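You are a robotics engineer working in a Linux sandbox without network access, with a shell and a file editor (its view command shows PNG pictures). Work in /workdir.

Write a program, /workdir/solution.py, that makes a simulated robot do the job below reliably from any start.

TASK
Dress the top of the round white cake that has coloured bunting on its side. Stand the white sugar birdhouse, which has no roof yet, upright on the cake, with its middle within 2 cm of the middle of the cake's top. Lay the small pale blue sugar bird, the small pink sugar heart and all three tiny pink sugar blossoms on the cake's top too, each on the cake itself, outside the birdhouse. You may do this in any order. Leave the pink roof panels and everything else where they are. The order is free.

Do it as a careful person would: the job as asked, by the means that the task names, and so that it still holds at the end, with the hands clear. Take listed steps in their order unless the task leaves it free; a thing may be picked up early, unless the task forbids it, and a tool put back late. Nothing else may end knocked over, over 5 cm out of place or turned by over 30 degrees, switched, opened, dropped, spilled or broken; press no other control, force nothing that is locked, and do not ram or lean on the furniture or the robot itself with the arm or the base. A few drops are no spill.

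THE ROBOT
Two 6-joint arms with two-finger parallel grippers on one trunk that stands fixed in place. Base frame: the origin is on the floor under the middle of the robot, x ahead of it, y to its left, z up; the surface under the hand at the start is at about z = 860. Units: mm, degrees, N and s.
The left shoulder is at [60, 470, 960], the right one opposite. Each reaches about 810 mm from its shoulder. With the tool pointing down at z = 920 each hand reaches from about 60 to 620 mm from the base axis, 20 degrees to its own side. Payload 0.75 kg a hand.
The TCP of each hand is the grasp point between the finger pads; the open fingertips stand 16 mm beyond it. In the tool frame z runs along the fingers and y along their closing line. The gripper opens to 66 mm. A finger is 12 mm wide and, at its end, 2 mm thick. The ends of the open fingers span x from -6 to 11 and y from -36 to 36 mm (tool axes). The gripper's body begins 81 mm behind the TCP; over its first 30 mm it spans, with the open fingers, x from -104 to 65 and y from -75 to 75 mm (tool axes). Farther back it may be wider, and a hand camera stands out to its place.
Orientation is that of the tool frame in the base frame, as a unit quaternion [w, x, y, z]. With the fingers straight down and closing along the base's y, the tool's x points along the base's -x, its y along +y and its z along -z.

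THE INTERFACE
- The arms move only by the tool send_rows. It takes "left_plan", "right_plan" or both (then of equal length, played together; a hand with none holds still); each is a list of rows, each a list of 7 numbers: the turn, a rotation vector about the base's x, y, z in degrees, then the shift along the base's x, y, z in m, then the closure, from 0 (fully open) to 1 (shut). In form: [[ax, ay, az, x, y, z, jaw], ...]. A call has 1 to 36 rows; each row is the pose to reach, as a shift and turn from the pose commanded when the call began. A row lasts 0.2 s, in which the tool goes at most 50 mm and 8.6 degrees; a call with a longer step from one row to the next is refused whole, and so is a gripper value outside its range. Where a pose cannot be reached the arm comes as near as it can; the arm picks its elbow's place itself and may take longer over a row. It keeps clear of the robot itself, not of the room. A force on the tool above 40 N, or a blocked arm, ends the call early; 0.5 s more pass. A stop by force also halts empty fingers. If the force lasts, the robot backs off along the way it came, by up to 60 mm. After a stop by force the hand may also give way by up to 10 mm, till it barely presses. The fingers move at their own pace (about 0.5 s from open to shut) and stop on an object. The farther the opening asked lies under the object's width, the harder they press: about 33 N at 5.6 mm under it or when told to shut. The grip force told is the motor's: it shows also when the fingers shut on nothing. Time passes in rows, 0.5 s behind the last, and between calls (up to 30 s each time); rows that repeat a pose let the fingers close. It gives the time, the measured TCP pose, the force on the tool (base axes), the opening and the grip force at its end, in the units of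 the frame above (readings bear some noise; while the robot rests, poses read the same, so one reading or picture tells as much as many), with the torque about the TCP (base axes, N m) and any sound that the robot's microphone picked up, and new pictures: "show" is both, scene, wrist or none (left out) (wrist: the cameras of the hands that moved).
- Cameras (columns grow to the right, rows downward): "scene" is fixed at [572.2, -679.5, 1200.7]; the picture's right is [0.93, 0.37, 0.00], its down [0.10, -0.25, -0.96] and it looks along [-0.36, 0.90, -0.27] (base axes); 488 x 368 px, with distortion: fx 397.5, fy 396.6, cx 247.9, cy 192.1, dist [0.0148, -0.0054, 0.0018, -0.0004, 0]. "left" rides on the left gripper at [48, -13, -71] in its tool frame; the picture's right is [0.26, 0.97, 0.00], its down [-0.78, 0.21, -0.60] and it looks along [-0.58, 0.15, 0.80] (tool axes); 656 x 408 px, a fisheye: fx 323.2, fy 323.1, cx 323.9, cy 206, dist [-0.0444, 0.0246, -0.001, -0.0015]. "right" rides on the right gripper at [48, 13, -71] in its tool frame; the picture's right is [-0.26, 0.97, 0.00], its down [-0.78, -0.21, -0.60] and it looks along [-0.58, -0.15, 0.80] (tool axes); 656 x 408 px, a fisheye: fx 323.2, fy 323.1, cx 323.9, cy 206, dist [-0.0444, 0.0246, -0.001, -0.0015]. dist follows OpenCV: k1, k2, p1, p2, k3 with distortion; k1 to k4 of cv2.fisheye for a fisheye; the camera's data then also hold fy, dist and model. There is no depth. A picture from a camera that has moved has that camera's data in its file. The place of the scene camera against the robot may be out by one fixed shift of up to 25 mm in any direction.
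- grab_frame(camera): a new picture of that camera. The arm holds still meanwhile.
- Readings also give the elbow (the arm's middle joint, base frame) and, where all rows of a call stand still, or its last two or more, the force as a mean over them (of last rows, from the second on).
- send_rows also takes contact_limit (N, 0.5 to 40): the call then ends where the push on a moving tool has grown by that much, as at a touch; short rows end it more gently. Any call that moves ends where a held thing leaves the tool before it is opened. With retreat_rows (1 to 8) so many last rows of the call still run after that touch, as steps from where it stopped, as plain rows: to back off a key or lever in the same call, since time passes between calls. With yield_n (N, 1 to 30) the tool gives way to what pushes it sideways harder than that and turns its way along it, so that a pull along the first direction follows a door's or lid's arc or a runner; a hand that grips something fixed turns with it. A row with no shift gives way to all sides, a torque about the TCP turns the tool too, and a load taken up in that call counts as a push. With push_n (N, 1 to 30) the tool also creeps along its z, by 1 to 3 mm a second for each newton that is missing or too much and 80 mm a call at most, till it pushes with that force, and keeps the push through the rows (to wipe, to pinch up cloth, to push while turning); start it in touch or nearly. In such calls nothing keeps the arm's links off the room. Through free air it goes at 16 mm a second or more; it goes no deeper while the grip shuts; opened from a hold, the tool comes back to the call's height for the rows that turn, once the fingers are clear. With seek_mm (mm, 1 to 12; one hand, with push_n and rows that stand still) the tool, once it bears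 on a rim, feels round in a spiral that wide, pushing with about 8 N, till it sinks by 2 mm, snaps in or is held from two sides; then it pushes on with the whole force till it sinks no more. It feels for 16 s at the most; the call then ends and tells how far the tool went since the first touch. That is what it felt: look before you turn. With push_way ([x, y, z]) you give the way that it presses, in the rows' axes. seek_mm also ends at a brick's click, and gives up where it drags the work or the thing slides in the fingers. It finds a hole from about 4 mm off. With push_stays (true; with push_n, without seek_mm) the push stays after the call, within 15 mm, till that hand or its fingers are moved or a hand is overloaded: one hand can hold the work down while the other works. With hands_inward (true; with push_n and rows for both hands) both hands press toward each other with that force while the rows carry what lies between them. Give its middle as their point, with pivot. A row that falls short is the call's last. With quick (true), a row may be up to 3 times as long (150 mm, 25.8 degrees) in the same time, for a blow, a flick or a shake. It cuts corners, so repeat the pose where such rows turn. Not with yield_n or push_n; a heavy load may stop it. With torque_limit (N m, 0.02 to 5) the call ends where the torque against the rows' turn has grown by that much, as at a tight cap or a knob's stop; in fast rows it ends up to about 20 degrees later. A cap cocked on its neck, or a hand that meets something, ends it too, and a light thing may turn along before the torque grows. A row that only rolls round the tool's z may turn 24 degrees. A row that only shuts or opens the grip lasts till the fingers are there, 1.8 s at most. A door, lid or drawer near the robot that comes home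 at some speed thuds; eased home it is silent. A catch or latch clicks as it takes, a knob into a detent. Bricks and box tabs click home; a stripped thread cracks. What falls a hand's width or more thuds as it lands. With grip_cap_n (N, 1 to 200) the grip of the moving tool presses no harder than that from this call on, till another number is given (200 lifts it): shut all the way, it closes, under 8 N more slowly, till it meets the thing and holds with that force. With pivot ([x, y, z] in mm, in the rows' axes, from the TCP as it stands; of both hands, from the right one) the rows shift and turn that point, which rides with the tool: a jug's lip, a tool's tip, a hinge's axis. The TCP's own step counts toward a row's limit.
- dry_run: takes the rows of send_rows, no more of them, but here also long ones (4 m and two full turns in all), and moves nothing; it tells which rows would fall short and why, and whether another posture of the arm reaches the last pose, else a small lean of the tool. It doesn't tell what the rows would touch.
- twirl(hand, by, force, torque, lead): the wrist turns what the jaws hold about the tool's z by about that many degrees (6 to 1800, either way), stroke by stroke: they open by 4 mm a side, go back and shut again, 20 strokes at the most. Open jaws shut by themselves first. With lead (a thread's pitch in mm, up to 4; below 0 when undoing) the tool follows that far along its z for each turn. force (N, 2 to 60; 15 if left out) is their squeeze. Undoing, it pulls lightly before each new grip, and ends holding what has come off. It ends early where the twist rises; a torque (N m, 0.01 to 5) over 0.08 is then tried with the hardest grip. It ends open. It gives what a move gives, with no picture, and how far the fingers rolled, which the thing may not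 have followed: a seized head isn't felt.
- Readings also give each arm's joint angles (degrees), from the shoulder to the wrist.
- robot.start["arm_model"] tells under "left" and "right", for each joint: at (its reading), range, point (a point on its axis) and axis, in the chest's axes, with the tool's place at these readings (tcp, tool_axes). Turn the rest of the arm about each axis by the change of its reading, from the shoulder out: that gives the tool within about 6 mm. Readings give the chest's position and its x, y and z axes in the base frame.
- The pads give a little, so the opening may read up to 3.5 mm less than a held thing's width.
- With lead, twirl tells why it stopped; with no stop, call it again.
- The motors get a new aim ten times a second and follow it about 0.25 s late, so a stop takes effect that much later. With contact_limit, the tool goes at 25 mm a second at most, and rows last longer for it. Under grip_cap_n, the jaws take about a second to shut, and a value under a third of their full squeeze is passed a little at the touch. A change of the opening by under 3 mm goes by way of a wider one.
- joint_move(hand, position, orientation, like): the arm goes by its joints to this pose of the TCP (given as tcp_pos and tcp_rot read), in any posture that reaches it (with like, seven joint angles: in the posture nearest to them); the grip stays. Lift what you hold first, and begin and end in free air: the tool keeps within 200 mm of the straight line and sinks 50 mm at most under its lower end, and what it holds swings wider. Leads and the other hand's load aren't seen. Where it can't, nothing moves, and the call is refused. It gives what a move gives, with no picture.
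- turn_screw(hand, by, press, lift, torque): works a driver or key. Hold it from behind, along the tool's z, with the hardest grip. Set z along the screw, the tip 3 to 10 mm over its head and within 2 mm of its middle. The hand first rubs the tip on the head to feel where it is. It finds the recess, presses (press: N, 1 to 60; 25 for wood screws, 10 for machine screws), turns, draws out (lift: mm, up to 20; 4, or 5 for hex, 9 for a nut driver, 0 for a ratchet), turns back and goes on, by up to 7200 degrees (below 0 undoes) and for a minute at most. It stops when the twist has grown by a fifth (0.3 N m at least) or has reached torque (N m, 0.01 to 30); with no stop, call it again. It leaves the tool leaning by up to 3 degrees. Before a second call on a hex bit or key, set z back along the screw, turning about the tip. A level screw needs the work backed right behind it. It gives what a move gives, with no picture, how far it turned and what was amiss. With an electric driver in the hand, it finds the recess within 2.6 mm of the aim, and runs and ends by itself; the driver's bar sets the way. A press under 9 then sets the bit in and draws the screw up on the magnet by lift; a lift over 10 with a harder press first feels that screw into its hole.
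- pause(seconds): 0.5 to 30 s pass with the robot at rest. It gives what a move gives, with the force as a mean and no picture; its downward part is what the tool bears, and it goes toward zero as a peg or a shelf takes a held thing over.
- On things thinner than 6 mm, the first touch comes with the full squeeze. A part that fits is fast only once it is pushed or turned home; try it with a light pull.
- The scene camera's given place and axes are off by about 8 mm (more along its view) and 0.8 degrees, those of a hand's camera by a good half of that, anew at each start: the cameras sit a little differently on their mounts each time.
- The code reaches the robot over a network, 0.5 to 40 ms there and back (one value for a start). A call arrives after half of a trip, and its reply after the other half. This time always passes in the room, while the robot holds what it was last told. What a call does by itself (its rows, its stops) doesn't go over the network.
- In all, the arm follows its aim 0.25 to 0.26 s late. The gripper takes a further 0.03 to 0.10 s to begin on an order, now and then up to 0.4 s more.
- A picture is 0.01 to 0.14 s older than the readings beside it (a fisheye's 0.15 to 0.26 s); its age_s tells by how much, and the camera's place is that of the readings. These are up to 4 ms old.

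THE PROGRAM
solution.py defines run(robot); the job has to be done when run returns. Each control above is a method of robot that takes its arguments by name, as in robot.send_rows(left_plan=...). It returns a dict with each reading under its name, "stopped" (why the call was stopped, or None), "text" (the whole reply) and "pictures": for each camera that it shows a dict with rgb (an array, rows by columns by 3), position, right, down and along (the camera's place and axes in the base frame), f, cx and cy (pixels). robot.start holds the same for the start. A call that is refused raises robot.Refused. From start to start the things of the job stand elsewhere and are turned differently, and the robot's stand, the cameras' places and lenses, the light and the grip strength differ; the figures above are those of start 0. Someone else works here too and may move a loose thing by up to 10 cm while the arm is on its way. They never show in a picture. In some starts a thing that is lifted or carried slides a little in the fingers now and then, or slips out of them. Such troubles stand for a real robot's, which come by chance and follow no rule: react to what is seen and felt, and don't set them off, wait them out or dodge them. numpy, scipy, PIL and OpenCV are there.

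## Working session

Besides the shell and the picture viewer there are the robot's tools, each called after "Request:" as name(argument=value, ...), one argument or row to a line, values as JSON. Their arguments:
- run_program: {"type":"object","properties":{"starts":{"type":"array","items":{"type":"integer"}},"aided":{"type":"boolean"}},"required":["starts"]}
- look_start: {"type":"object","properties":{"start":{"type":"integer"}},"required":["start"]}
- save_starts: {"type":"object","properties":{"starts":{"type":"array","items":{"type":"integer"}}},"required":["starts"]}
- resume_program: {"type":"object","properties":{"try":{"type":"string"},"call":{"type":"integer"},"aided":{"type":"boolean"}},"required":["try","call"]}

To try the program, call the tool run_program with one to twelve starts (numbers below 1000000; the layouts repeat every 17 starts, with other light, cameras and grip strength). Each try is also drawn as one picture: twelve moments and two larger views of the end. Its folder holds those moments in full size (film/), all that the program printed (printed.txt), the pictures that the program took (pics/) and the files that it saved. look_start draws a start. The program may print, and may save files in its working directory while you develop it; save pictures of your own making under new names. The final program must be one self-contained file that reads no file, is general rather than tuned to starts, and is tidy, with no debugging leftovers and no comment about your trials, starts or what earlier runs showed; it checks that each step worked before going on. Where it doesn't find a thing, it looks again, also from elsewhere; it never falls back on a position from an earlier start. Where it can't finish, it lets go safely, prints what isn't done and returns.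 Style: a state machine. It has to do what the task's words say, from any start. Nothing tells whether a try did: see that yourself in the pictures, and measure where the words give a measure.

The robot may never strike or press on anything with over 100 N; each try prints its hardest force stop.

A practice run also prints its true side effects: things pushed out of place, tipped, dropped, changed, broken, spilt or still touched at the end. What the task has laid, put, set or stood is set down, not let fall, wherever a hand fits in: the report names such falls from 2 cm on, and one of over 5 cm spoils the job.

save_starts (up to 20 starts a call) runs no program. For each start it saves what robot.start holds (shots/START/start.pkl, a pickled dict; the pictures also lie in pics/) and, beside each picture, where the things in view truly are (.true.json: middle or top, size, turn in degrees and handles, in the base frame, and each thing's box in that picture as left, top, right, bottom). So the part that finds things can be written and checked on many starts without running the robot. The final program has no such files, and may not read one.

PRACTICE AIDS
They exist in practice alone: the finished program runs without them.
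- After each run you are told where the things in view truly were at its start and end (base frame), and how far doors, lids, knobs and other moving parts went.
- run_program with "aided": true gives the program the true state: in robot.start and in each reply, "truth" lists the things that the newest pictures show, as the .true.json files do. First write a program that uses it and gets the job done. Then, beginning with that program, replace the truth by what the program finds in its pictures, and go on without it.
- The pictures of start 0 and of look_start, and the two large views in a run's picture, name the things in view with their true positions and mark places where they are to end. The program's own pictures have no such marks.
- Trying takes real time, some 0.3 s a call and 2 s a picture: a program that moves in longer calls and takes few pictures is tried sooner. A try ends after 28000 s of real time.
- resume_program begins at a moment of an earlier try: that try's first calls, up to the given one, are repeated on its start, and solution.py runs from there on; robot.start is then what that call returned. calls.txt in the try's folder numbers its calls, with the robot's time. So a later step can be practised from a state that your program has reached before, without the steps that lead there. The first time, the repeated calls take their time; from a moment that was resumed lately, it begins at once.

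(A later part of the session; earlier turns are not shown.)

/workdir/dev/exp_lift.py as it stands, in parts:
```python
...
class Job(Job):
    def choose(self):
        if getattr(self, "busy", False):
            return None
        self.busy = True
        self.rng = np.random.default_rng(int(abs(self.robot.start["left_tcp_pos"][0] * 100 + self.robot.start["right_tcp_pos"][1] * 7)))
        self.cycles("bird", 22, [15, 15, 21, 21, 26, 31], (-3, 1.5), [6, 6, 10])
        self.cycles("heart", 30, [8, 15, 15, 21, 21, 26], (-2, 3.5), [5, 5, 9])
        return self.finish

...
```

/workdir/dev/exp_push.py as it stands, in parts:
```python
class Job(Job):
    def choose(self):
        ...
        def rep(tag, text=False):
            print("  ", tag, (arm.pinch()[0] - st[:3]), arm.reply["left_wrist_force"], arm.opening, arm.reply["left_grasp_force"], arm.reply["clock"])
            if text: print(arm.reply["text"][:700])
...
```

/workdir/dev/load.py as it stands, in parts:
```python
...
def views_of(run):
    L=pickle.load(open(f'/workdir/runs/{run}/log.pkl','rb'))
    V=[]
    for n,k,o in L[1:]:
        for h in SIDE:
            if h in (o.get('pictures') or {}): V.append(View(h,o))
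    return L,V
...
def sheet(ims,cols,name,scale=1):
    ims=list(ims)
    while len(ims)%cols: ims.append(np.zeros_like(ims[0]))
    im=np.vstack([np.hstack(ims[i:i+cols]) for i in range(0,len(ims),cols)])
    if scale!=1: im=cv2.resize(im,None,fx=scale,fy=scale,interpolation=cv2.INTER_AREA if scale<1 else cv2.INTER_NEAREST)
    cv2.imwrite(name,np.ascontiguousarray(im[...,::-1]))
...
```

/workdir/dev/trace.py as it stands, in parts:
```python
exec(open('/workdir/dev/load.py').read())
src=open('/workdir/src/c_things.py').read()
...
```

Request:
run_program(
  starts=[14,4,0,3,9,5,12,15],
)

```text
start 14: the program ran to its end; ended at 1804 s after 1038 calls; force stops 0; side effects: sugar heart tipped; picture: runs/026_start14/film.png
truly, at the start (base frame, mm): sugar bird middle [507.0, 89.0, 862.0], turned -56.0 degrees; display cake top top [340.0, 0.0, 960.0], turned -90.0 degrees; sugar blossom middle [290.0, 287.0, 862.0], turned -159.0 degrees; sugar heart middle [518.0, 207.0, 861.0], turned 90.0 degrees; sugar birdhouse middle [475.0, -194.0, 905.0], turned 0.0 degrees; display cake middle [340.0, 0.0, 910.0], turned -90.0 degrees; kitchen scale tare button middle [524.0, 680.0, 879.0], slid to -0.0 (shut 0.0, open 2.0); dried paste offcut middle [541.0, 624.0, 862.0], turned -55.0 degrees; gum paste ball middle [600.0, 530.0, 884.0]; kitchen scale middle [610.0, 735.0, 869.0], turned -90.0 degrees
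truly, at the end (base frame, mm): sugar bird middle [433.0, 259.0, 862.0], turned 157.0 degrees; display cake top top [340.0, 0.0, 960.0], turned -90.0 degrees; sugar heart middle [393.0, 221.0, 861.0], turned -27.0 degrees; sugar birdhouse middle [475.0, -194.0, 905.0], turned 0.0 degrees
truly, parts that move: kitchen scale tare button slides from 0 (shut) to 2 (open) mm: -0 at the start, -0 to -0 on the way, -0 at the end; plunger button slides from 0 (shut) to 5 (open) mm: -0 at the start, -0 to -0 on the way, -0 at the end; turntable plate turns from 0 (shut) to 360 (open) degrees: -0 at the start, -0 to -0 on the way, -0 at the end
Not done, or not seen done: bird, heart, blossom, blossom, blossom, birdhouse

start 4: the program ran to its end; ended at 1556 s after 831 calls; force stops 0; side effects: none; picture: runs/026_start4/film.png
truly, at the start (base frame, mm): sugar bird middle [422.0, 124.0, 862.0], turned 33.0 degrees; display cake top top [340.0, 0.0, 960.0], turned -90.0 degrees; sugar blossom middle [301.0, -209.0, 862.0], turned 55.0 degrees; sugar blossom middle [512.0, 257.0, 862.0], turned -107.0 degrees; sugar heart middle [263.0, 134.0, 861.0], turned -84.0 degrees; sugar birdhouse middle [441.0, -316.0, 905.0], turned 0.0 degrees; display cake middle [340.0, 0.0, 910.0], turned -90.0 degrees; sugar perch middle [602.0, 245.0, 880.0], turned -90.0 degrees
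truly, at the end (base frame, mm): sugar bird middle [398.0, 253.0, 862.0], turned 48.0 degrees; display cake top top [340.0, 0.0, 960.0], turned -90.0 degrees; sugar blossom middle [301.0, -209.0, 862.0], turned 55.0 degrees; sugar blossom middle [482.0, -172.0, 862.0], turned 92.0 degrees; sugar blossom middle [512.0, 257.0, 862.0], turned -107.0 degrees; sugar heart middle [371.0, 257.0, 861.0], turned -40.0 degrees; sugar birdhouse middle [441.0, -316.0, 905.0], turned 0.0 degrees
truly, parts that move: plunger button slides from 0 (shut) to 5 (open) mm: -0 at the start, -0 to -0 on the way, -0 at the end; turntable plate turns from 0 (shut) to 360 (open) degrees: -0 at the start, -0 to -0 on the way, -0 at the end; kitchen scale tare button slides from 0 (shut) to 2 (open) mm: -0 at the start, -0 to -0 on the way, -0 at the end
Not done, or not seen done: bird, heart, blossom, blossom, blossom, birdhouse

start 0: the program ran to its end; ended at 1927 s after 1126 calls; force stops 0; side effects: none; picture: runs/026_start0/film.png
truly, at the start (base frame, mm): sugar bird middle [503.0, 207.0, 862.0], turned 102.0 degrees; display cake top top [340.0, 0.0, 960.0], turned -90.0 degrees; sugar blossom middle [454.0, -238.0, 862.0], turned 72.0 degrees; sugar blossom middle [373.0, -131.0, 862.0], turned 65.0 degrees; sugar blossom middle [403.0, 236.0, 862.0], turned 31.0 degrees; sugar heart middle [427.0, 162.0, 861.0], turned -27.0 degrees; sugar birdhouse middle [329.0, -240.0, 905.0], turned 0.0 degrees; display cake middle [340.0, 0.0, 910.0], turned -90.0 degrees; kitchen scale tare button middle [524.0, 680.0, 879.0], slid to -0.0 (shut 0.0, open 2.0); dried paste offcut middle [541.0, 624.0, 862.0], turned -55.0 degrees; gum paste ball middle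 [600.0, 530.0, 884.0]; kitchen scale middle [610.0, 735.0, 869.0], turned -90.0 degrees
truly, at the end (base frame, mm): sugar bird middle [428.0, 256.0, 862.0], turned 114.0 degrees; display cake top top [340.0, 0.0, 960.0], turned -90.0 degrees; sugar blossom middle [454.0, -238.0, 862.0], turned 72.0 degrees; sugar blossom middle [373.0, -131.0, 862.0], turned 65.0 degrees; sugar blossom middle [403.0, 236.0, 862.0], turned 31.0 degrees; sugar heart middle [421.0, 191.0, 861.0], turned -7.0 degrees; sugar birdhouse middle [329.0, -240.0, 905.0], turned 0.0 degrees
truly, parts that move: kitchen scale tare button slides from 0 (shut) to 2 (open) mm: -0 at the start, -0 to -0 on the way, -0 at the end; plunger button slides from 0 (shut) to 5 (open) mm: -0 at the start, -0 to -0 on the way, -0 at the end; turntable plate turns from 0 (shut) to 360 (open) degrees: -0 at the start, -0 to -0 on the way, -0 at the end
Not done, or not seen done: bird, heart, blossom, blossom, blossom, birdhouse

start 3: the program ran to its end; ended at 1234 s after 610 calls; force stops 0; side effects: none; picture: runs/026_start3/film.png
truly, at the start (base frame, mm): sugar bird middle [465.0, 319.0, 862.0], turned 65.0 degrees; display cake top top [340.0, 50.0, 960.0], turned -90.0 degrees; sugar blossom middle [386.0, -229.0, 862.0], turned 106.0 degrees; sugar blossom middle [462.0, -161.0, 862.0], turned -64.0 degrees; sugar blossom middle [457.0, 284.0, 862.0], turned 14.0 degrees; sugar heart middle [346.0, 281.0, 861.0], turned -48.0 degrees; sugar birdhouse middle [374.0, -83.0, 905.0], turned 0.0 degrees; display cake middle [340.0, 50.0, 910.0], turned -90.0 degrees; drying pad middle [635.0, 245.0, 869.0], turned -94.0 degrees; sugar roof panel middle [642.0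, -103.0, 877.0], turned -84.0 degrees
truly, at the end (base frame, mm): sugar bird middle [468.0, 342.0, 862.0], turned 83.0 degrees; display cake top top [340.0, 50.0, 960.0], turned -90.0 degrees; sugar blossom middle [386.0, -229.0, 862.0], turned 106.0 degrees; sugar blossom middle [462.0, -161.0, 862.0], turned -64.0 degrees; sugar birdhouse middle [374.0, -83.0, 905.0], turned 0.0 degrees
truly, parts that move: plunger button slides from 0 (shut) to 5 (open) mm: -0 at the start, -0 to -0 on the way, -0 at the end; turntable plate turns from 0 (shut) to 360 (open) degrees: -0 at the start, -0 to -0 on the way, -0 at the end; kitchen scale tare button slides from 0 (shut) to 2 (open) mm: -0 at the start, -0 to -0 on the way, -0 at the end
Not done, or not seen done: bird, heart, blossom, blossom, blossom, birdhouse

start 9: the program ran to its end; ended at 1256 s after 634 calls; force stops 0; side effects: sugar heart tipped; sugar heart on the floor; sugar heart was dropped, not set down; picture: runs/026_start9/film.png
truly, at the start (base frame, mm): sugar bird middle [438.0, 194.0, 862.0], turned 88.0 degrees; display cake top top [390.0, 0.0, 960.0], turned -90.0 degrees; sugar blossom middle [402.0, -278.0, 862.0], turned -72.0 degrees; sugar blossom middle [505.0, 139.0, 862.0], turned -20.0 degrees; sugar heart middle [376.0, 179.0, 861.0], turned -33.0 degrees; sugar birdhouse middle [547.0, -99.0, 905.0], turned 0.0 degrees; display cake middle [390.0, 0.0, 910.0], turned -90.0 degrees
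truly, at the end (base frame, mm): sugar bird middle [328.0, 304.0, 862.0], turned 124.0 degrees; display cake top top [390.0, 0.0, 960.0], turned -90.0 degrees; sugar blossom middle [402.0, -278.0, 862.0], turned -72.0 degrees; sugar blossom middle [467.0, -139.0, 862.0], turned 167.0 degrees; sugar blossom middle [505.0, 139.0, 862.0], turned -20.0 degrees; sugar birdhouse middle [547.0, -99.0, 905.0], turned 0.0 degrees
truly, parts that move: turntable plate turns from 0 (shut) to 360 (open) degrees: -0 at the start, -0 to -0 on the way, -0 at the end; plunger button slides from 0 (shut) to 5 (open) mm: -0 at the start, -0 to -0 on the way, -0 at the end
Not done, or not seen done: bird, heart, blossom, blossom, blossom, birdhouse

start 5: the program ran to its end; ended at 1973 s after 1111 calls; force stops 0; side effects: none; picture: runs/026_start5/film.png
truly, at the start (base frame, mm): sugar bird middle [441.0, 184.0, 862.0], turned 24.0 degrees; display cake top top [340.0, 0.0, 960.0], turned -90.0 degrees; sugar blossom middle [372.0, -265.0, 862.0], turned -46.0 degrees; sugar blossom middle [364.0, -200.0, 862.0], turned -43.0 degrees; sugar heart middle [384.0, 134.0, 861.0], turned -142.0 degrees; sugar birdhouse middle [401.0, -160.0, 905.0], turned 0.0 degrees; display cake middle [340.0, 0.0, 910.0], turned -90.0 degrees
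truly, at the end (base frame, mm): sugar bird middle [400.0, 254.0, 862.0], turned 85.0 degrees; display cake top top [340.0, 0.0, 960.0], turned -90.0 degrees; sugar blossom middle [372.0, -265.0, 862.0], turned -46.0 degrees; sugar blossom middle [364.0, -200.0, 862.0], turned -43.0 degrees; sugar blossom middle [494.0, 170.0, 862.0], turned -172.0 degrees; sugar heart middle [452.0, 250.0, 861.0], turned 106.0 degrees; sugar birdhouse middle [401.0, -160.0, 905.0], turned 0.0 degrees
truly, parts that move: plunger button slides from 0 (shut) to 5 (open) mm: -0 at the start, -0 to -0 on the way, -0 at the end; turntable plate turns from 0 (shut) to 360 (open) degrees: -0 at the start, -0 to -0 on the way, -0 at the end; kitchen scale tare button slides from 0 (shut) to 2 (open) mm: -0 at the start, -0 to -0 on the way, -0 at the end
Not done, or not seen done: bird, heart, blossom, blossom, blossom, birdhouse

start 12: the program ran to its end; ended at 1880 s after 1089 calls; force stops 0; side effects: none; picture: runs/026_start12/film.png
truly, at the start (base frame, mm): sugar bird middle [509.0, 169.0, 862.0], turned -61.0 degrees; display cake top top [340.0, 0.0, 960.0], turned -90.0 degrees; sugar blossom middle [341.0, -126.0, 862.0], turned 95.0 degrees; sugar blossom middle [322.0, -290.0, 862.0], turned 120.0 degrees; sugar heart middle [477.0, 234.0, 861.0], turned 116.0 degrees; sugar birdhouse middle [433.0, -136.0, 905.0], turned 0.0 degrees; display cake middle [340.0, 0.0, 910.0], turned -90.0 degrees
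truly, at the end (base frame, mm): sugar bird middle [479.0, 132.0, 863.0], turned -158.0 degrees; display cake top top [340.0, 0.0, 960.0], turned -90.0 degrees; sugar blossom middle [341.0, -126.0, 862.0], turned 95.0 degrees; sugar blossom middle [322.0, -290.0, 862.0], turned 120.0 degrees; sugar heart middle [398.0, 252.0, 861.0], turned 63.0 degrees; sugar birdhouse middle [433.0, -136.0, 905.0], turned 0.0 degrees
truly, parts that move: plunger button slides from 0 (shut) to 5 (open) mm: -0 at the start, -0 to -0 on the way, -0 at the end; turntable plate turns from 0 (shut) to 360 (open) degrees: -0 at the start, -0 to -0 on the way, -0 at the end; kitchen scale tare button slides from 0 (shut) to 2 (open) mm: -0 at the start, -0 to -0 on the way, -0 at the end
Not done, or not seen done: bird, heart, blossom, blossom, blossom, birdhouse

start 15: the program ran to its end; ended at 1530 s after 733 calls; force stops 0; side effects: none; picture: runs/026_start15/film.png
truly, at the start (base frame, mm): sugar bird middle [371.0, 112.0, 862.0], turned 34.0 degrees; display cake top top [340.0, 0.0, 960.0], turned -90.0 degrees; sugar blossom middle [339.0, -292.0, 862.0], turned -123.0 degrees; sugar blossom middle [400.0, -252.0, 862.0], turned -149.0 degrees; sugar blossom middle [477.0, 128.0, 862.0], turned -152.0 degrees; sugar heart middle [403.0, 150.0, 861.0], turned 62.0 degrees; sugar birdhouse middle [451.0, -305.0, 905.0], turned 0.0 degrees; display cake middle [340.0, 0.0, 910.0], turned -90.0 degrees
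truly, at the end (base frame, mm): sugar bird middle [357.0, 151.0, 862.0], turned 37.0 degrees; display cake top top [340.0, 0.0, 960.0], turned -90.0 degrees; sugar blossom middle [477.0, 128.0, 862.0], turned -152.0 degrees; sugar heart middle [413.0, 134.0, 861.0], turned -7.0 degrees; sugar birdhouse middle [451.0, -305.0, 905.0], turned 0.0 degrees
truly, parts that move: plunger button slides from 0 (shut) to 5 (open) mm: -0 at the start, -0 to -0 on the way, -0 at the end; turntable plate turns from 0 (shut) to 360 (open) degrees: -0 at the start, -0 to -0 on the way, -0 at the end
Not done, or not seen done: bird, heart, blossom, blossom, blossom, birdhouse
```

```bash
cd /workdir; cat > /tmp/r6.py <<'E'
import glob,sys,numpy as np,cv2
np.set_printoptions(precision=1,suppress=True,linewidth=200)
im=np.full((900,1800,3),255,np.uint8)
col={0:(0,0,255),1:(255,0,255),2:(0,140,255),3:(0,160,0)}
for row,name in enumerate(('bird','heart')):
    R=[]
    for f in sorted(sum([glob.glob(f'/workdir/runs/{a}_*/log.txt') for a in sys.argv[1:]],[])):
        s=int(f.split('start')[1].split('/')[0])
        for l in open(f):
            if l.startswith('ROW '+name): R.append([s]+[{'True':1,'False':0}.get(x,x) for x in l.split()[2:]])
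    if not R: continue
    R=np.array(R,float)
    names='s lean cap press rel ox oy oz aside x2y xy2 w w2 dx dy dz ayaw ax ay flat stage t'.split()
    D={n:R[:,i] for i,n in enumerate(names)}
    ok=D['stage']==3;print(name)
    for k in ('s','lean','cap','aside'):
        print(k,{v:f"{(~ok)[D[k]==v].sum()}/{(D[k]==v).sum()}" for v in np.unique(D[k]).tolist()})
    for k,b in (('ox',range(-4,5,1)),('rel',range(-10,10,5))):
        st=b.step;print(k,{v:f"{(~ok)[(D[k]>=v)&(D[k]<v+st)].sum()}/{((D[k]>=v)&(D[k]<v+st)).sum()}" for v in b})
    print(names)
    for r in R[~ok]: print(' '.join('%g'%x for x in r))
    for i,lean in enumerate((8,15,21,26,31)):
        x0,y0=i*360,row*450
        cv2.rectangle(im,(x0,y0),(x0+359,y0+449),(0,0,0),1);cv2.putText(im,f'{name} lean {lean}: ox vs rel',(x0+5,y0+20),0,0.6,(0,0,0),1)
        for t in range(-4,5,1): cv2.line(im,(x0+180+t*36,y0+30),(x0+180+t*36,y0+449),(220,220,220) if t else (120,120,120),1)
        for j in np.where(D['lean']==lean)[0]:
            y=np.clip((D['rel'][j]+11)/22,0,1)
            filled=D['xy2'][j]>0 if name=='bird' else abs(D['aside'][j])<90
            cv2.circle(im,(int(x0+180+D['ox'][j]*36),int(y0+440-400*y)),6 if D['cap'][j]<7 else 9,col[int(D['stage'][j])],-1 if filled else 2)
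cv2.imwrite('/tmp/a.png',im)
E
python /tmp/r6.py 026
```

```text
bird
s {0.0: '1/22', 3.0: '2/22', 4.0: '1/22', 5.0: '3/22', 9.0: '4/22', 12.0: '3/22', 14.0: '7/22', 15.0: '0/2'}
lean {15.0: '8/56', 21.0: '5/49', 26.0: '4/28', 31.0: '4/23'}
cap {6.0: '15/98', 10.0: '6/58'}
aside {-180.0: '3/52', 0.0: '18/104'}
ox {-4: '7/16', -3: '3/25', -2: '2/31', -1: '2/41', 0: '3/20', 1: '3/17', 2: '1/6', 3: '0/0', 4: '0/0'}
rel {-10: '7/32', -5: '5/48', 0: '5/51', 5: '4/25'}
['s', 'lean', 'cap', 'press', 'rel', 'ox', 'oy', 'oz', 'aside', 'x2y', 'xy2', 'w', 'w2', 'dx', 'dy', 'dz', 'ayaw', 'ax', 'ay', 'flat', 'stage', 't']
0 21 6 1 4.5 -3.5 -0 -0.5 0 82.1 8.5 16.7 0 -0.1 0.3 -0 17.6 1.9 2.2 1 1 1.2
12 26 10 1 5.9 -2.6 1.8 0.7 0 -95.6 -8.2 16.2 0 0.5 -3.2 -0.6 56.3 7.9 -11.1 1 2 2.8
12 31 6 1 6.5 -3.8 1.7 -1.2 0 -88 -8.5 9.6 0 0.3 -0.5 -0 -13.2 11.2 2 1 0 0
12 26 6 1 -6.8 2.2 -0.4 -0.2 0 91.4 8.4 16.4 0 0.5 -0.1 0 69.6 -1.6 14.2 1 2 3.1
14 31 6 1 -4.9 -1.3 0.3 -0.2 -180 93 6.5 16.3 0 0.9 -0.3 0 19.7 3.8 1 1 1 1.4
14 15 6 1 5.1 -3.3 0.9 0.2 0 90.7 10.3 17.1 0 -0.2 1.9 0 34.6 -2.6 2.7 1 2 3.7
14 21 10 1 -4.4 -1 -0.7 -0.2 0 86.8 7.7 16.6 0 0.2 -0.9 0.1 17.4 5.6 -0.7 1 1 1.5
14 15 6 1 -5.4 -2.9 -0 0.1 0 91.7 10.6 15.4 0 -0.6 -0.6 0.6 17.7 4.8 -0.4 1 1 1.3
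14 26 6 1 -3 -3.2 -1.8 0 0 93.9 6.5 15.6 0 0.6 0.5 0 17.3 5 -0.1 1 1 1.2
14 26 6 1 -6.6 -1.3 -0.2 -0.1 0 90.3 6.9 0 0 0 0.3 -0.1 nan nan nan nan 0 0
14 15 6 1 -8.3 0.5 -1.2 0.3 -180 89.1 9 16.7 0 0.7 0 0.1 -5.5 0.4 -0.9 1 1 1.4
3 21 6 1 1.9 0.7 0.5 0.8 0 93.4 10.7 16.8 0 0.5 0.8 0 8.3 3.3 5.8 1 2 5.3
3 15 10 1 2.2 1.7 -0.2 1 0 95.7 8.6 16.5 0 0.4 1 -0.1 6 2.6 1.7 1 1 1.7
4 31 10 1 -5.2 -2.7 -1.3 0.7 0 101.4 3.8 0 0 -0.6 -0.4 -0.1 nan nan nan nan 0 0
5 21 6 1 5.7 0.5 0.2 0.3 0 91.1 9.3 17 0 0.1 3.3 -0.2 -5.7 -1.8 2.8 1 1 1.3
5 15 10 1 -6 1.1 -1.1 0.3 0 92.5 8 16.6 0 -0.1 0.7 -0 17.2 -1 16 1 2 2.4
5 15 6 1 -6.7 -3.5 -1.1 0.4 0 89.9 8.8 0 0 -0.4 0.6 0 24.2 23.1 6.8 1 0 0
9 21 6 1 2.4 -3.5 0 -0.4 0 91.9 9.4 16.2 0 -0.3 1.3 -0.2 12.8 1.1 0.9 1 1 1.4
9 15 10 1 -3.3 1.7 1 -1 -180 -90.4 -10.3 13.5 0 -0 -0.3 0.1 30 -7.6 -2.7 1 0 0
9 31 6 1 3 -3.7 -0.3 -0.7 0 91.1 7.7 0 0 0.2 0.3 0 23.5 15.7 -0.5 1 0 0
9 15 6 1 -0.6 -0.3 1.8 -0.6 0 -91.1 -8.6 17 0 -0.1 -1 -0 -4.1 -1.5 0.5 1 2 2.3
heart
s {0.0: '7/30', 3.0: '2/6', 4.0: '3/16', 5.0: '4/30', 9.0: '3/7', 12.0: '2/30', 14.0: '7/30', 15.0: '2/30'}
lean {8.0: '3/31', 15.0: '10/59', 21.0: '11/65', 26.0: '6/24'}
cap {5.0: '21/118', 9.0: '9/61'}
aside {-135.0: '6/50', -45.0: '6/53', 45.0: '7/42', 135.0: '11/34'}
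ox {-4: '1/2', -3: '4/14', -2: '7/23', -1: '3/23', 0: '4/36', 1: '1/20', 2: '1/29', 3: '7/25', 4: '2/7'}
rel {-10: '5/27', -5: '11/56', 0: '6/63', 5: '8/33'}
['s', 'lean', 'cap', 'press', 'rel', 'ox', 'oy', 'oz', 'aside', 'x2y', 'xy2', 'w', 'w2', 'dx', 'dy', 'dz', 'ayaw', 'ax', 'ay', 'flat', 'stage', 't']
0 26 5 1 7.8 1.6 1 -0.6 45 -9.1 7.8 0 0 -1.1 1.9 -0.2 -65.5 13.2 4.3 1 0 0
0 21 5 1 -6.3 -1.6 0.9 -0.7 45 -9 8 11.7 0 0.1 -0.2 0.1 -48.3 3.3 1.4 1 1 1.3
0 15 5 1 -0.9 0.4 1.2 -0.3 135 -8.8 -7.8 11.4 0 0.6 -0.3 1.2 30.4 4.6 -0.4 1 1 1.4
0 26 5 1 -2.4 0.5 1.1 -0.6 135 -8.9 -7.5 0.1 0 -0.1 1.7 0.2 -14.8 18.9 -2.1 1 0 0
0 8 5 1 4.4 3 -0.2 -0.1 -135 8.8 -8.1 0.3 0 -0.7 0 -0 -87.4 -18.5 -10.4 1 0 0
0 21 5 1 7.1 -1.6 1.4 -0.9 45 -9.9 8.3 0.1 0 0.4 0.5 0.3 -47.7 22.4 4.6 1 0 0
0 26 5 1 3.7 -1.2 -0.7 -1 -45 8.2 7.4 0 0 -0.3 -0.3 0 54.9 19.3 -1.7 1 0 0
12 21 5 1 6.3 -1.2 -0.6 -0.1 45 -8.9 7.6 11.6 0 1.2 1.7 0.6 -49.2 5.2 2.2 1 1 1.2
12 15 5 1 -4.8 -1.2 -1.7 -0.2 -45 7.5 6.9 9.9 0 0 2 0.3 41.9 12.3 3 1 0 0
14 15 5 1 -2.5 -1.7 0.8 0.5 45 -10 8.3 12.8 0 0 0.3 0.1 -1.3 9.3 -8.4 1 2 3.9
14 26 9 1 -2.2 3.8 0.7 2.7 -135 9.8 -8.7 0.2 0 -0.2 1.2 -0.4 -48 0.8 -4.7 1 0 0
14 21 5 1 -3.3 2.5 0.1 0 135 -8.1 -8.1 12.8 0 -0 -1.2 0.3 -77.5 -6.7 0.3 1 1 1.6
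14 15 5 1 -2.4 -0.3 2.6 0.3 135 -7.8 -6.9 0 0 0.1 -2.4 -0.1 nan nan nan nan 0 0
14 26 9 1 5.8 0.4 1.1 -0.3 -135 9.1 -7.6 12.7 0 -0.1 1 0.1 -31.8 25 -4.4 1 2 5.4
14 21 5 1 -8.3 4 -1 -0 -135 8.2 -7.7 10.1 0 0.1 -0.5 -0 -65.6 -2.4 -2 1 0 0
14 21 5 1 4.7 3.8 -2.1 0 -135 9.1 -7.9 0 0 -0 0.5 -0 nan nan nan nan 0 0
15 21 9 1 -7.7 -2.2 -0.9 0.6 45 -9.8 8.4 0.2 0 -1.4 -1.7 1.7 -58 5.2 -2.5 1 0 0
15 15 5 1 -8 -3.3 -1.8 0.5 -45 8.7 8.2 11.6 0 0.2 1.7 0.4 60.2 2.5 -2.9 1 1 1.3
3 21 9 1 -0.5 0.6 0.8 0.4 135 -9.3 -7.9 0 0 -0.4 -1.5 0 nan nan nan nan 0 0
3 15 5 1 7 -0.7 0.3 0.5 135 -8.8 -7.5 0 0 0.1 -0.3 0 nan nan nan nan 0 0
4 21 9 1 6.1 3.8 0.5 1.1 45 -10 8.6 0.1 0 -0 -1.8 -0.4 -30.2 -6.5 4.5 1 0 0
4 21 5 1 6.7 3.3 0.6 0.7 135 -10 -8.6 0.1 0 0.2 1.4 0.1 62.3 -18.2 2.9 1 0 0
4 15 9 1 -5.6 -2.2 -0.2 0.9 135 -8.9 -7.9 0.1 0 0.5 1.2 0 48.7 11.5 12.9 1 0 0
5 21 9 1 3.2 -1 1.5 0.5 135 -8.3 -7.2 0 0 -0.7 0.8 0.1 nan nan nan nan 0 0
5 15 9 1 7.1 3.9 0.7 0.6 -135 8.8 -8.5 0.2 0 0.3 -1.2 0.1 nan nan nan nan 0 0
5 8 5 1 1.1 4.7 -1.5 11.4 -45 8.5 8.2 0.3 0 0.1 3.1 -0.1 44.2 0.6 -6.6 1 0 0
5 8 9 1 -1 3.6 -1.5 11 -45 8.6 8 0.1 0 -0.5 1.3 -0 36.8 0.4 -8.2 1 0 0
9 15 5 1 -3 -1.9 -0.1 -0.1 135 -9.1 -8.3 12.9 0 0 -0.7 0.2 54.4 -15.5 1.3 1 1 1.2
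9 26 5 1 2.8 -2.1 -1.6 -0.9 -45 8.2 7.5 12.6 0 0.4 0 -0 13.7 8.9 6.2 1 2 2.7
9 15 5 1 -3.6 -2.4 -0 -0.4 135 -8.9 -7.5 0 0 0.4 -0.5 -0 nan nan nan nan 0 0
```

View /tmp/a.png

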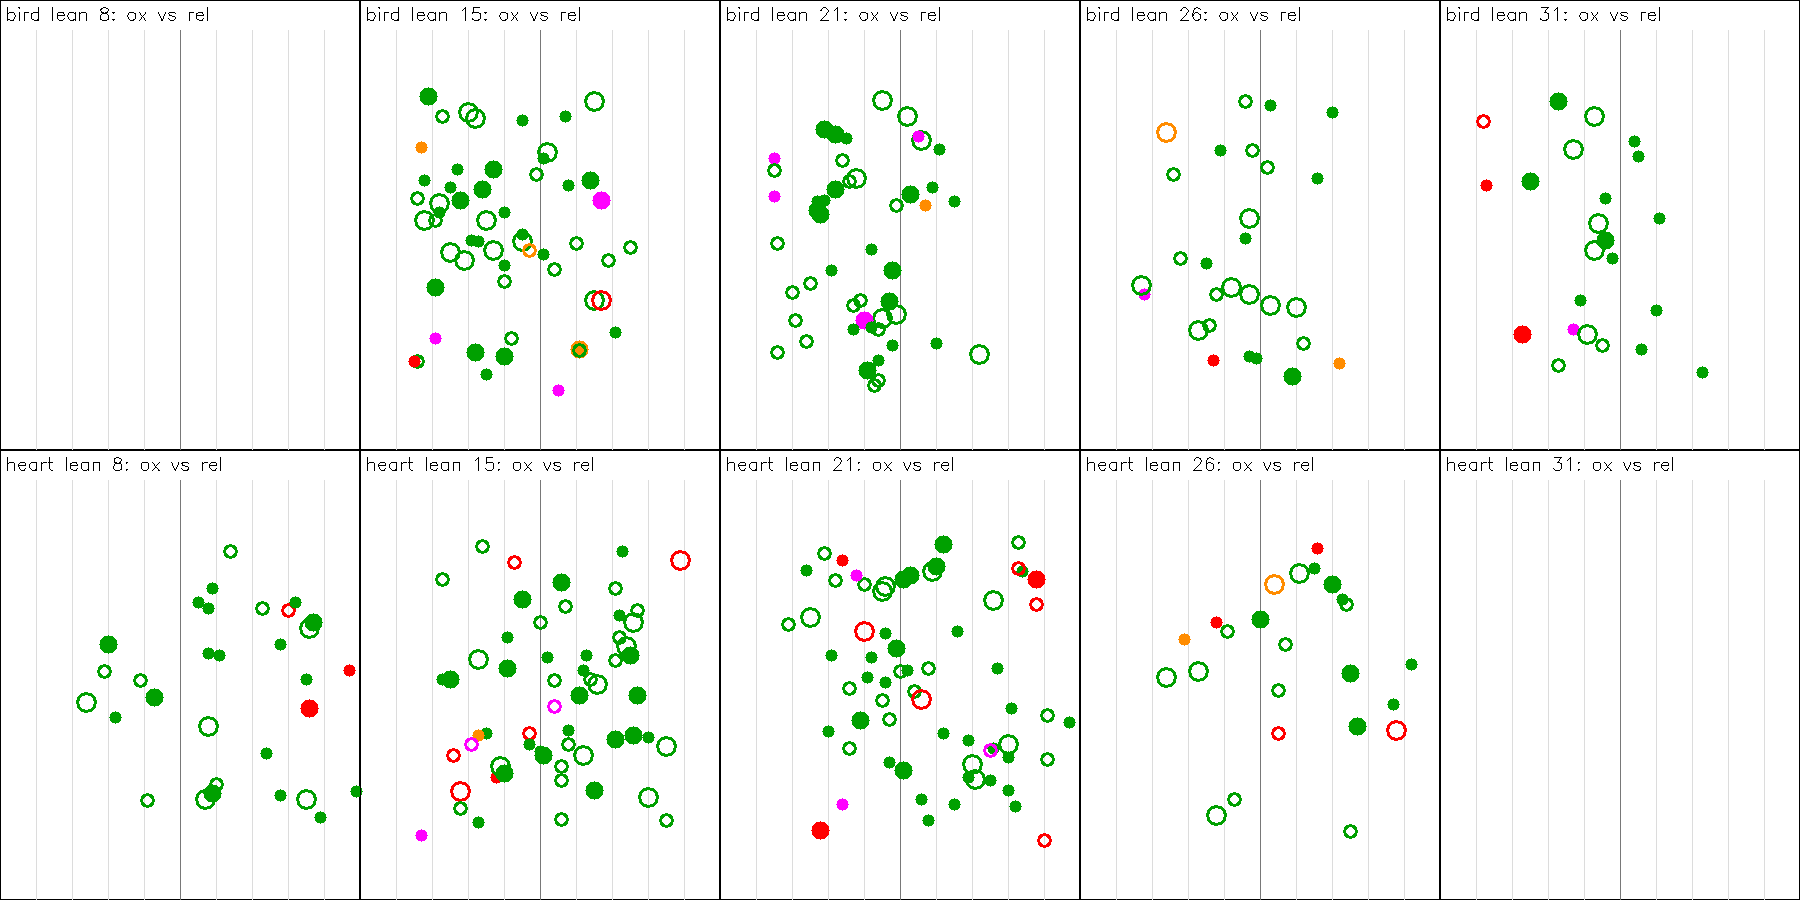

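```bash
cd /workdir; grep -n -B14 '^ROW heart 8 5 1 1.1 4.7' runs/026_start5/log.txt | cut -c1-170; echo; grep -vE 'house fit|pic |   (lower|touch|close)' runs/026_start15/log.txt | head -40 | cut -c1-170; echo;  grep -vE 'house fit|pic |   (lower|touch|close)' runs/026_start3/log.txt | tail -22 | cut -c1-170
```

```text
658-   [pic 112 call 836 t 1491.0]
659-   house fit [  59.95 -164.28    0.  ] 1 0 0.0
660-   [pic 113 call 837 t 1493.1]
661-   house fit [  59.95 -164.28    0.  ] 1 0 0.0
662-   lower 14 [-3.05  1.03 -2.25] 0.8
663-   lower 9 [-0.01  0.01  2.14] 6.3
664-   lower 5 [ 2.71 -0.72  6.41] 13.6
665-   touch 5 11.4 [ 2.6  -0.49  6.41] 6.5 1499.1
666-   touch 4 11.4 [ 2.7  -0.59  6.41] 8.2 1500.4
667-   touch 4 11.4 [ 2.7  -0.59  6.41] 8.3 1501.7
668-   close 0.4 1.1 [2.57 2.55 6.3 ] 3.7 1505.0
669-   close 0.3 0.5 [2.57 2.55 6.3 ] 9.1 1506.0
670-   [pic 114 call 851 t 1512.6]
671-   house fit [  59.95 -164.28    0.  ] 1 0 0.0
672:ROW heart 8 5 1 1.1 4.7 -1.5 11.4 -45.0 8.5 8.2 0.3 0.0 0.1 3.1 -0.1 44.2 0.6 -6.6 1.0 0 0.0

survey None None
agreement [np.int64(444), np.int64(395)] {'left': array([-0.27,  0.18, -0.46,  0.69, -0.77,  3.05]), 'right': array([ 0.48,  0.03,  0.  , -1.43, -0.85,  5.14])}
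choose None None
approach
align
   moved [ 0.63 -0.11  0.  ] [ 377.35  109.85  860.   -169.61   38.  ] gap 7.9
approach
align
   moved [ 1.36 -0.2   0.  ] [ 377.14  109.53  860.   -170.51   38.  ] gap 6.2
approach
align
nudge
   stroke [ 383.13   90.92  860.   -160.     38.  ] [-19.5   53.56   0.     0.     0.  ] [376.31 109.64 860.  ] True
   nudged [ 1.8  -7.96  0.9 ] [18.3, -15.7, 5.3]
ROW bird 31 6 1 -3.3 -1.1 -1.9 0.5 0.0 98.1 7.7 16.3 16.3 -0.2 -0.5 0.1 2.9 1.0 -0.6 1.0 3 9.4
ROW bird 31 6 1 -6.0 0.6 -0.3 0.4 0.0 101.4 3.4 16.6 16.2 -0.3 0.2 -0.0 -1.9 -0.4 -0.1 1.0 3 8.4
ROW heart 21 9 1 4.0 -2.5 -0.4 0.4 -135.0 7.8 -7.1 12.8 12.8 0.1 -0.5 -0.0 -43.8 0.2 0.6 1.0 3 8.7
ROW heart 21 5 1 -1.8 4.7 0.3 0.7 -45.0 8.2 7.2 12.7 12.7 -0.6 -2.0 -0.1 42.6 -0.4 0.8 1.0 3 8.5
ROW heart 21 5 1 8.1 3.3 -1.4 0.3 -135.0 8.8 -7.8 12.5 12.4 0.3 1.3 0.0 -52.8 -1.5 -1.6 1.0 3 8.6
ROW heart 26 9 1 5.8 2.0 -0.6 0.5 -45.0 9.0 7.6 12.9 12.9 -0.5 0.3 -0.0 43.5 2.3 -1.5 1.0 3 8.3
ROW heart 8 5 1 5.6 0.9 -0.8 0.5 -45.0 9.1 8.6 13.1 13.1 -0.2 -0.3 0.1 46.8 -0.9 -0.8 1.0 3 8.6
ROW heart 8 5 1 -3.5 2.4 0.2 0.6 45.0 -8.9 8.2 13.5 13.5 0.2 -0.1 0.1 -45.2 1.5 -0.4 1.0 3 8.5
ROW heart 21 5 1 -2.3 -2.0 0.7 0.4 -45.0 8.2 7.5 13.5 13.5 0.0 -1.2 0.0 46.0 3.1 -1.4 1.0 3 8.6
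ROW heart 15 5 1 2.9 2.2 -0.2 0.4 -135.0 8.2 -7.5 13.0 13.1 0.7 -0.2 0.1 -46.4 -1.1 0.1 1.0 3 8.6
ROW heart 8 9 1 -0.7 -2.6 -1.5 0.7 -135.0 9.0 -8.1 12.9 12.9 1.4 -0.2 -0.2 -47.0 -1.2 -1.5 1.0 3 8.5
ROW heart 15 9 1 -0.3 1.1 0.7 0.4 45.0 -9.2 8.4 12.6 13.0 0.1 -0.4 0.1 -48.0 0.7 -1.0 1.0 3 8.7
ROW heart 21 9 1 -7.7 -2.2 -0.9 0.6 45.0 -9.8 8.4 0.2 0.0 -1.4 -1.7 1.7 -58.0 5.2 -2.5 1.0 0 0.0
ROW heart 21 5 1 6.6 -2.6 0.5 0.3 -45.0 8.8 7.8 13.4 13.4 -0.5 -0.3 0.0 39.7 1.3 0.0 1.0 3 8.4
ROW heart 21 9 1 6.3 0.3 1.4 0.5 45.0 -9.8 8.5 12.8 12.8 0.0 -0.1 0.0 -48.9 0.9 -0.3 1.0 3 8.4
ROW heart 15 5 1 -2.2 0.8 -0.7 0.7 -45.0 8.3 7.6 13.0 13.0 0.0 0.7 0.0 42.7 -1.0 0.9 1.0 3 8.5
ROW heart 26 5 1 -0.8 3.7 -0.4 0.4 45.0 -9.3 7.8 13.2 13.2 0.1 -0.7 -0.1 -46.5 1.4 -1.0 1.0 3 8.5
ROW heart 26 5 1 5.0 2.3 1.3 0.6 45.0 -9.9 8.2 13.5 13.5 0.3 -1.3 -0.3 -40.3 0.1 -1.6 1.0 3 8.4
ROW heart 15 5 1 -3.4 0.0 0.7 0.4 45.0 -9.3 8.5 12.8 12.8 -0.6 -1.9 0.1 -47.1 -0.5 -0.9 1.0 3 8.4
trouble stopped in row 4 (left hand): the held thing left the tool; the commanded pose is now the measured one
ROW heart 15 5 1 -8.0 -3.3 -1.8 0.5 -45.0 8.7 8.2 11.6 0.0 0.2 1.7 0.4 60.2 2.5 -2.9 1.0 1 1.3
ROW heart 21 5 1 -1.0 3.1 -0.9 0.5 -45.0 8.4 7.5 12.7 12.7 -0.4 0.3 0.0 43.2 0.7 0.1 1.0 3 8.4
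ROW heart 26 5 1 6.7 1.5 -0.1 0.3 -45.0 8.5 7.4 12.9 12.8 -0.4 0.4 0.1 46.8 1.8 -0.6 1.0 3 8.6
ROW heart 15 9 1 1.9 2.5 -0.8 0.4 -45.0 7.6 6.8 12.6 12.6 0.4 -0.7 -0.0 43.3 -0.1 -0.8 1.0 3 8.5
ROW heart 21 5 1 -2.4 1.2 -0.2 0.4 -45.0 8.2 7.4 13.1 13.1 0.1 -0.3 -0.1 42.2 -0.3 0.5 1.0 3 8.4
ROW heart 8 5 1 4.5 0.8 -0.6 0.6 -45.0 7.6 7.3 12.9 12.9 -0.1 -0.4 -0.0 48.0 -1.5 -0.4 1.0 3 8.7

ROW bird 15 6 1 -0.1 -1.7 -1.7 1.0 0.0 90.3 9.0 17.2 17.1 -1.1 -0.5 0.2 -0.1 1.6 -0.5 1.0 3 9.2
ROW bird 31 10 1 -5.2 -0.9 0.8 1.2 -180.0 -96.1 -8.8 16.4 16.4 0.0 -1.4 -0.2 -4.1 -0.1 -1.0 1.0 3 8.8
ROW bird 31 10 1 7.6 -1.7 0.5 0.7 0.0 100.4 6.1 16.1 16.1 0.2 0.7 0.0 3.4 -0.2 -0.1 1.0 3 8.6
trouble stopped in row 4 (left hand): the held thing left the tool; the commanded pose is now the measured one
ROW bird 15 10 1 2.2 1.7 -0.2 1.0 0.0 95.7 8.6 16.5 0.0 0.4 1.0 -0.1 6.0 2.6 1.7 1.0 1 1.7
ROW bird 15 10 1 -0.7 -2.5 0.3 1.3 -180.0 -93.3 -8.8 16.7 16.7 0.5 -0.2 -0.0 1.5 0.6 -0.3 1.0 3 8.7
ROW bird 15 6 1 4.5 0.1 0.6 0.9 0.0 89.9 8.4 16.8 16.7 0.3 1.8 0.4 -3.2 -1.3 0.1 1.0 3 8.7
ROW bird 15 6 1 -6.7 -3.4 0.3 1.2 -180.0 -90.7 -7.2 16.9 16.9 0.2 -0.8 -0.0 -0.5 -0.5 -0.6 1.0 3 8.7
ROW bird 21 6 1 -2.9 -3.0 0.8 1.3 -180.0 -95.9 -9.0 16.6 16.6 -0.4 -1.7 -0.3 -1.2 0.1 -0.6 1.0 3 8.8
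ROW bird 21 6 1 -6.2 -3.4 0.4 1.0 -180.0 -97.4 -6.9 16.2 16.3 0.6 -1.7 0.1 -5.3 -0.2 -1.5 1.0 3 8.6
ROW bird 15 10 1 -3.3 1.5 0.5 1.0 -180.0 -93.1 -5.6 16.8 16.8 0.4 0.1 0.1 7.4 -0.7 -2.0 1.0 3 8.7
ROW bird 26 6 1 4.0 0.2 0.7 1.1 -180.0 -91.2 -7.0 16.5 15.9 1.1 -0.5 0.2 2.8 -1.7 -2.0 1.0 3 8.5
ROW bird 21 6 1 -7.7 -0.6 0.3 1.2 -180.0 -92.9 -5.7 16.2 16.2 1.3 -1.1 -0.2 1.0 0.7 -1.2 1.0 3 8.7
ROW bird 21 10 1 6.1 -2.1 0.2 1.0 0.0 95.1 10.7 16.3 16.3 -0.5 -0.6 -0.2 1.3 0.1 0.8 1.0 3 9.7
ROW heart 21 9 1 -0.5 0.6 0.8 0.4 135.0 -9.3 -7.9 0.0 0.0 -0.4 -1.5 0.0 nan nan nan nan 0 0.0
ROW heart 8 9 1 -0.4 -0.7 1.4 0.5 45.0 -9.7 8.6 12.8 12.8 -0.0 -0.4 0.0 -47.1 15.5 -16.1 1.0 3 9.9
ROW heart 21 9 1 5.7 -0.4 -0.3 0.1 -135.0 7.5 -7.0 13.0 12.8 1.2 -0.5 0.0 -47.1 -15.3 12.7 1.0 3 9.8
ROW heart 15 5 1 7.6 2.3 1.5 0.4 45.0 -8.6 7.5 13.2 13.2 -0.3 -0.5 -0.0 -39.2 17.4 -12.9 1.0 3 9.9
ROW heart 15 9 1 -2.5 2.6 -0.6 0.3 -45.0 8.6 7.7 12.7 12.7 0.3 -0.3 0.1 40.2 1.7 15.8 1.0 3 9.7
ROW heart 15 5 1 7.0 -0.7 0.3 0.5 135.0 -8.8 -7.5 0.0 0.0 0.1 -0.3 0.0 nan nan nan nan 0 0.0
finish heart [ 260. -130. 1050.   30.   12.]
Not done, or not seen done: bird, heart, blossom, blossom, blossom, birdhouse
```

```bash
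cd /workdir; cat > /tmp/q.py <<'E'
exec(open('/workdir/dev/load.py').read())
L,V=views_of('026_start5')
for i in range(836,846):
    n,k,o=L[i];print(i,n,o['left_tcp_pos'],o['left_joint angles'],o['left_wrist_force'],o['left_width'],o['text'][:100].replace('\n','|'))
sheet([V[113].rgb,V[114].rgb],2,'/tmp/a.png')
E
python /tmp/q.py
```

```text
836 send_rows [530.4, 329.7, 895.3] [17.1, 31.5, 0.0, 76.0, -1.2, 73.4, 24.6] [3.4, -0.1, 5.2] 34.1 clock: 1491.0|left_tcp_pos: [530.4, 329.7, 895.3]|left_tcp_rot: [-0.003, -0.063, 0.998, 0.012]|left_
837 send_rows [526.0, 330.6, 894.3] [18.4, 26.1, 0.0, 85.6, -4.7, 62.1, 25.3] [19.8, -6.0, -2.1] 34.1 clock: 1493.1|left_tcp_pos: [526.0, 330.6, 894.3]|left_tcp_rot: [0.065, -0.044, 0.997, 0.015]|left_w
838 send_rows [526.0, 330.4, 894.2] [18.4, 26.0, 0.0, 85.9, -4.8, 61.6, 25.2] [17.4, -6.0, -1.6] 28.0 clock: 1495.2|left_tcp_pos: [526.0, 330.4, 894.2]|left_tcp_rot: [0.068, -0.043, 0.997, 0.013]|left_w
839 send_rows [526.7, 330.3, 887.4] [18.4, 26.8, 0.0, 85.9, -4.8, 61.2, 24.9] [-14.0, 3.9, 0.8] 28.0 clock: 1496.1|left_tcp_pos: [526.7, 330.3, 887.4]|left_tcp_rot: [0.064, -0.039, 0.997, 0.016]|left_w
840 send_rows [529.5, 329.4, 886.8] [18.4, 26.9, 0.0, 85.9, -4.8, 60.3, 25.1] [-5.9, 1.5, 6.3] 28.3 clock: 1496.8|left_tcp_pos: [529.5, 329.4, 886.8]|left_tcp_rot: [0.07, -0.041, 0.997, 0.012]|left_wr
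841 send_rows [532.0, 328.7, 887.1] [18.4, 26.9, 0.0, 85.9, -4.9, 59.5, 25.4] [0.2, -0.3, 13.6] 28.3 clock: 1497.5|left_tcp_pos: [532.0, 328.7, 887.1]|left_tcp_rot: [0.076, -0.042, 0.996, 0.01]|left_wr
842 send_rows [531.9, 328.9, 887.1] [18.4, 26.9, 0.0, 85.8, -4.9, 59.6, 25.4] [-5.5, 1.3, 6.5] 28.0 clock: 1499.1|left_tcp_pos: [531.9, 328.9, 887.1]|left_tcp_rot: [0.076, -0.042, 0.996, 0.011]|left_w
843 send_rows [532.0, 328.8, 887.1] [18.4, 26.9, 0.0, 85.8, -4.9, 59.6, 25.4] [-1.3, 0.5, 8.2] 28.1 clock: 1500.4|left_tcp_pos: [532.0, 328.8, 887.1]|left_tcp_rot: [0.076, -0.042, 0.996, 0.011]|left_w
844 send_rows [532.0, 328.8, 887.1] [18.4, 26.9, 0.0, 85.8, -4.9, 59.6, 25.4] [-3.9, 0.7, 8.3] 28.1 clock: 1501.7|left_tcp_pos: [532.0, 328.8, 887.1]|left_tcp_rot: [0.076, -0.042, 0.996, 0.011]|left_w
845 send_rows [531.9, 331.9, 887.0] [18.1, 27.0, 0.0, 85.8, -5.1, 60.0, 25.2] [-3.9, 2.6, 3.7] 0.4 clock: 1505.0|left_tcp_pos: [531.9, 331.9, 887.0]|left_tcp_rot: [0.075, -0.043, 0.996, 0.013]|left_w
```

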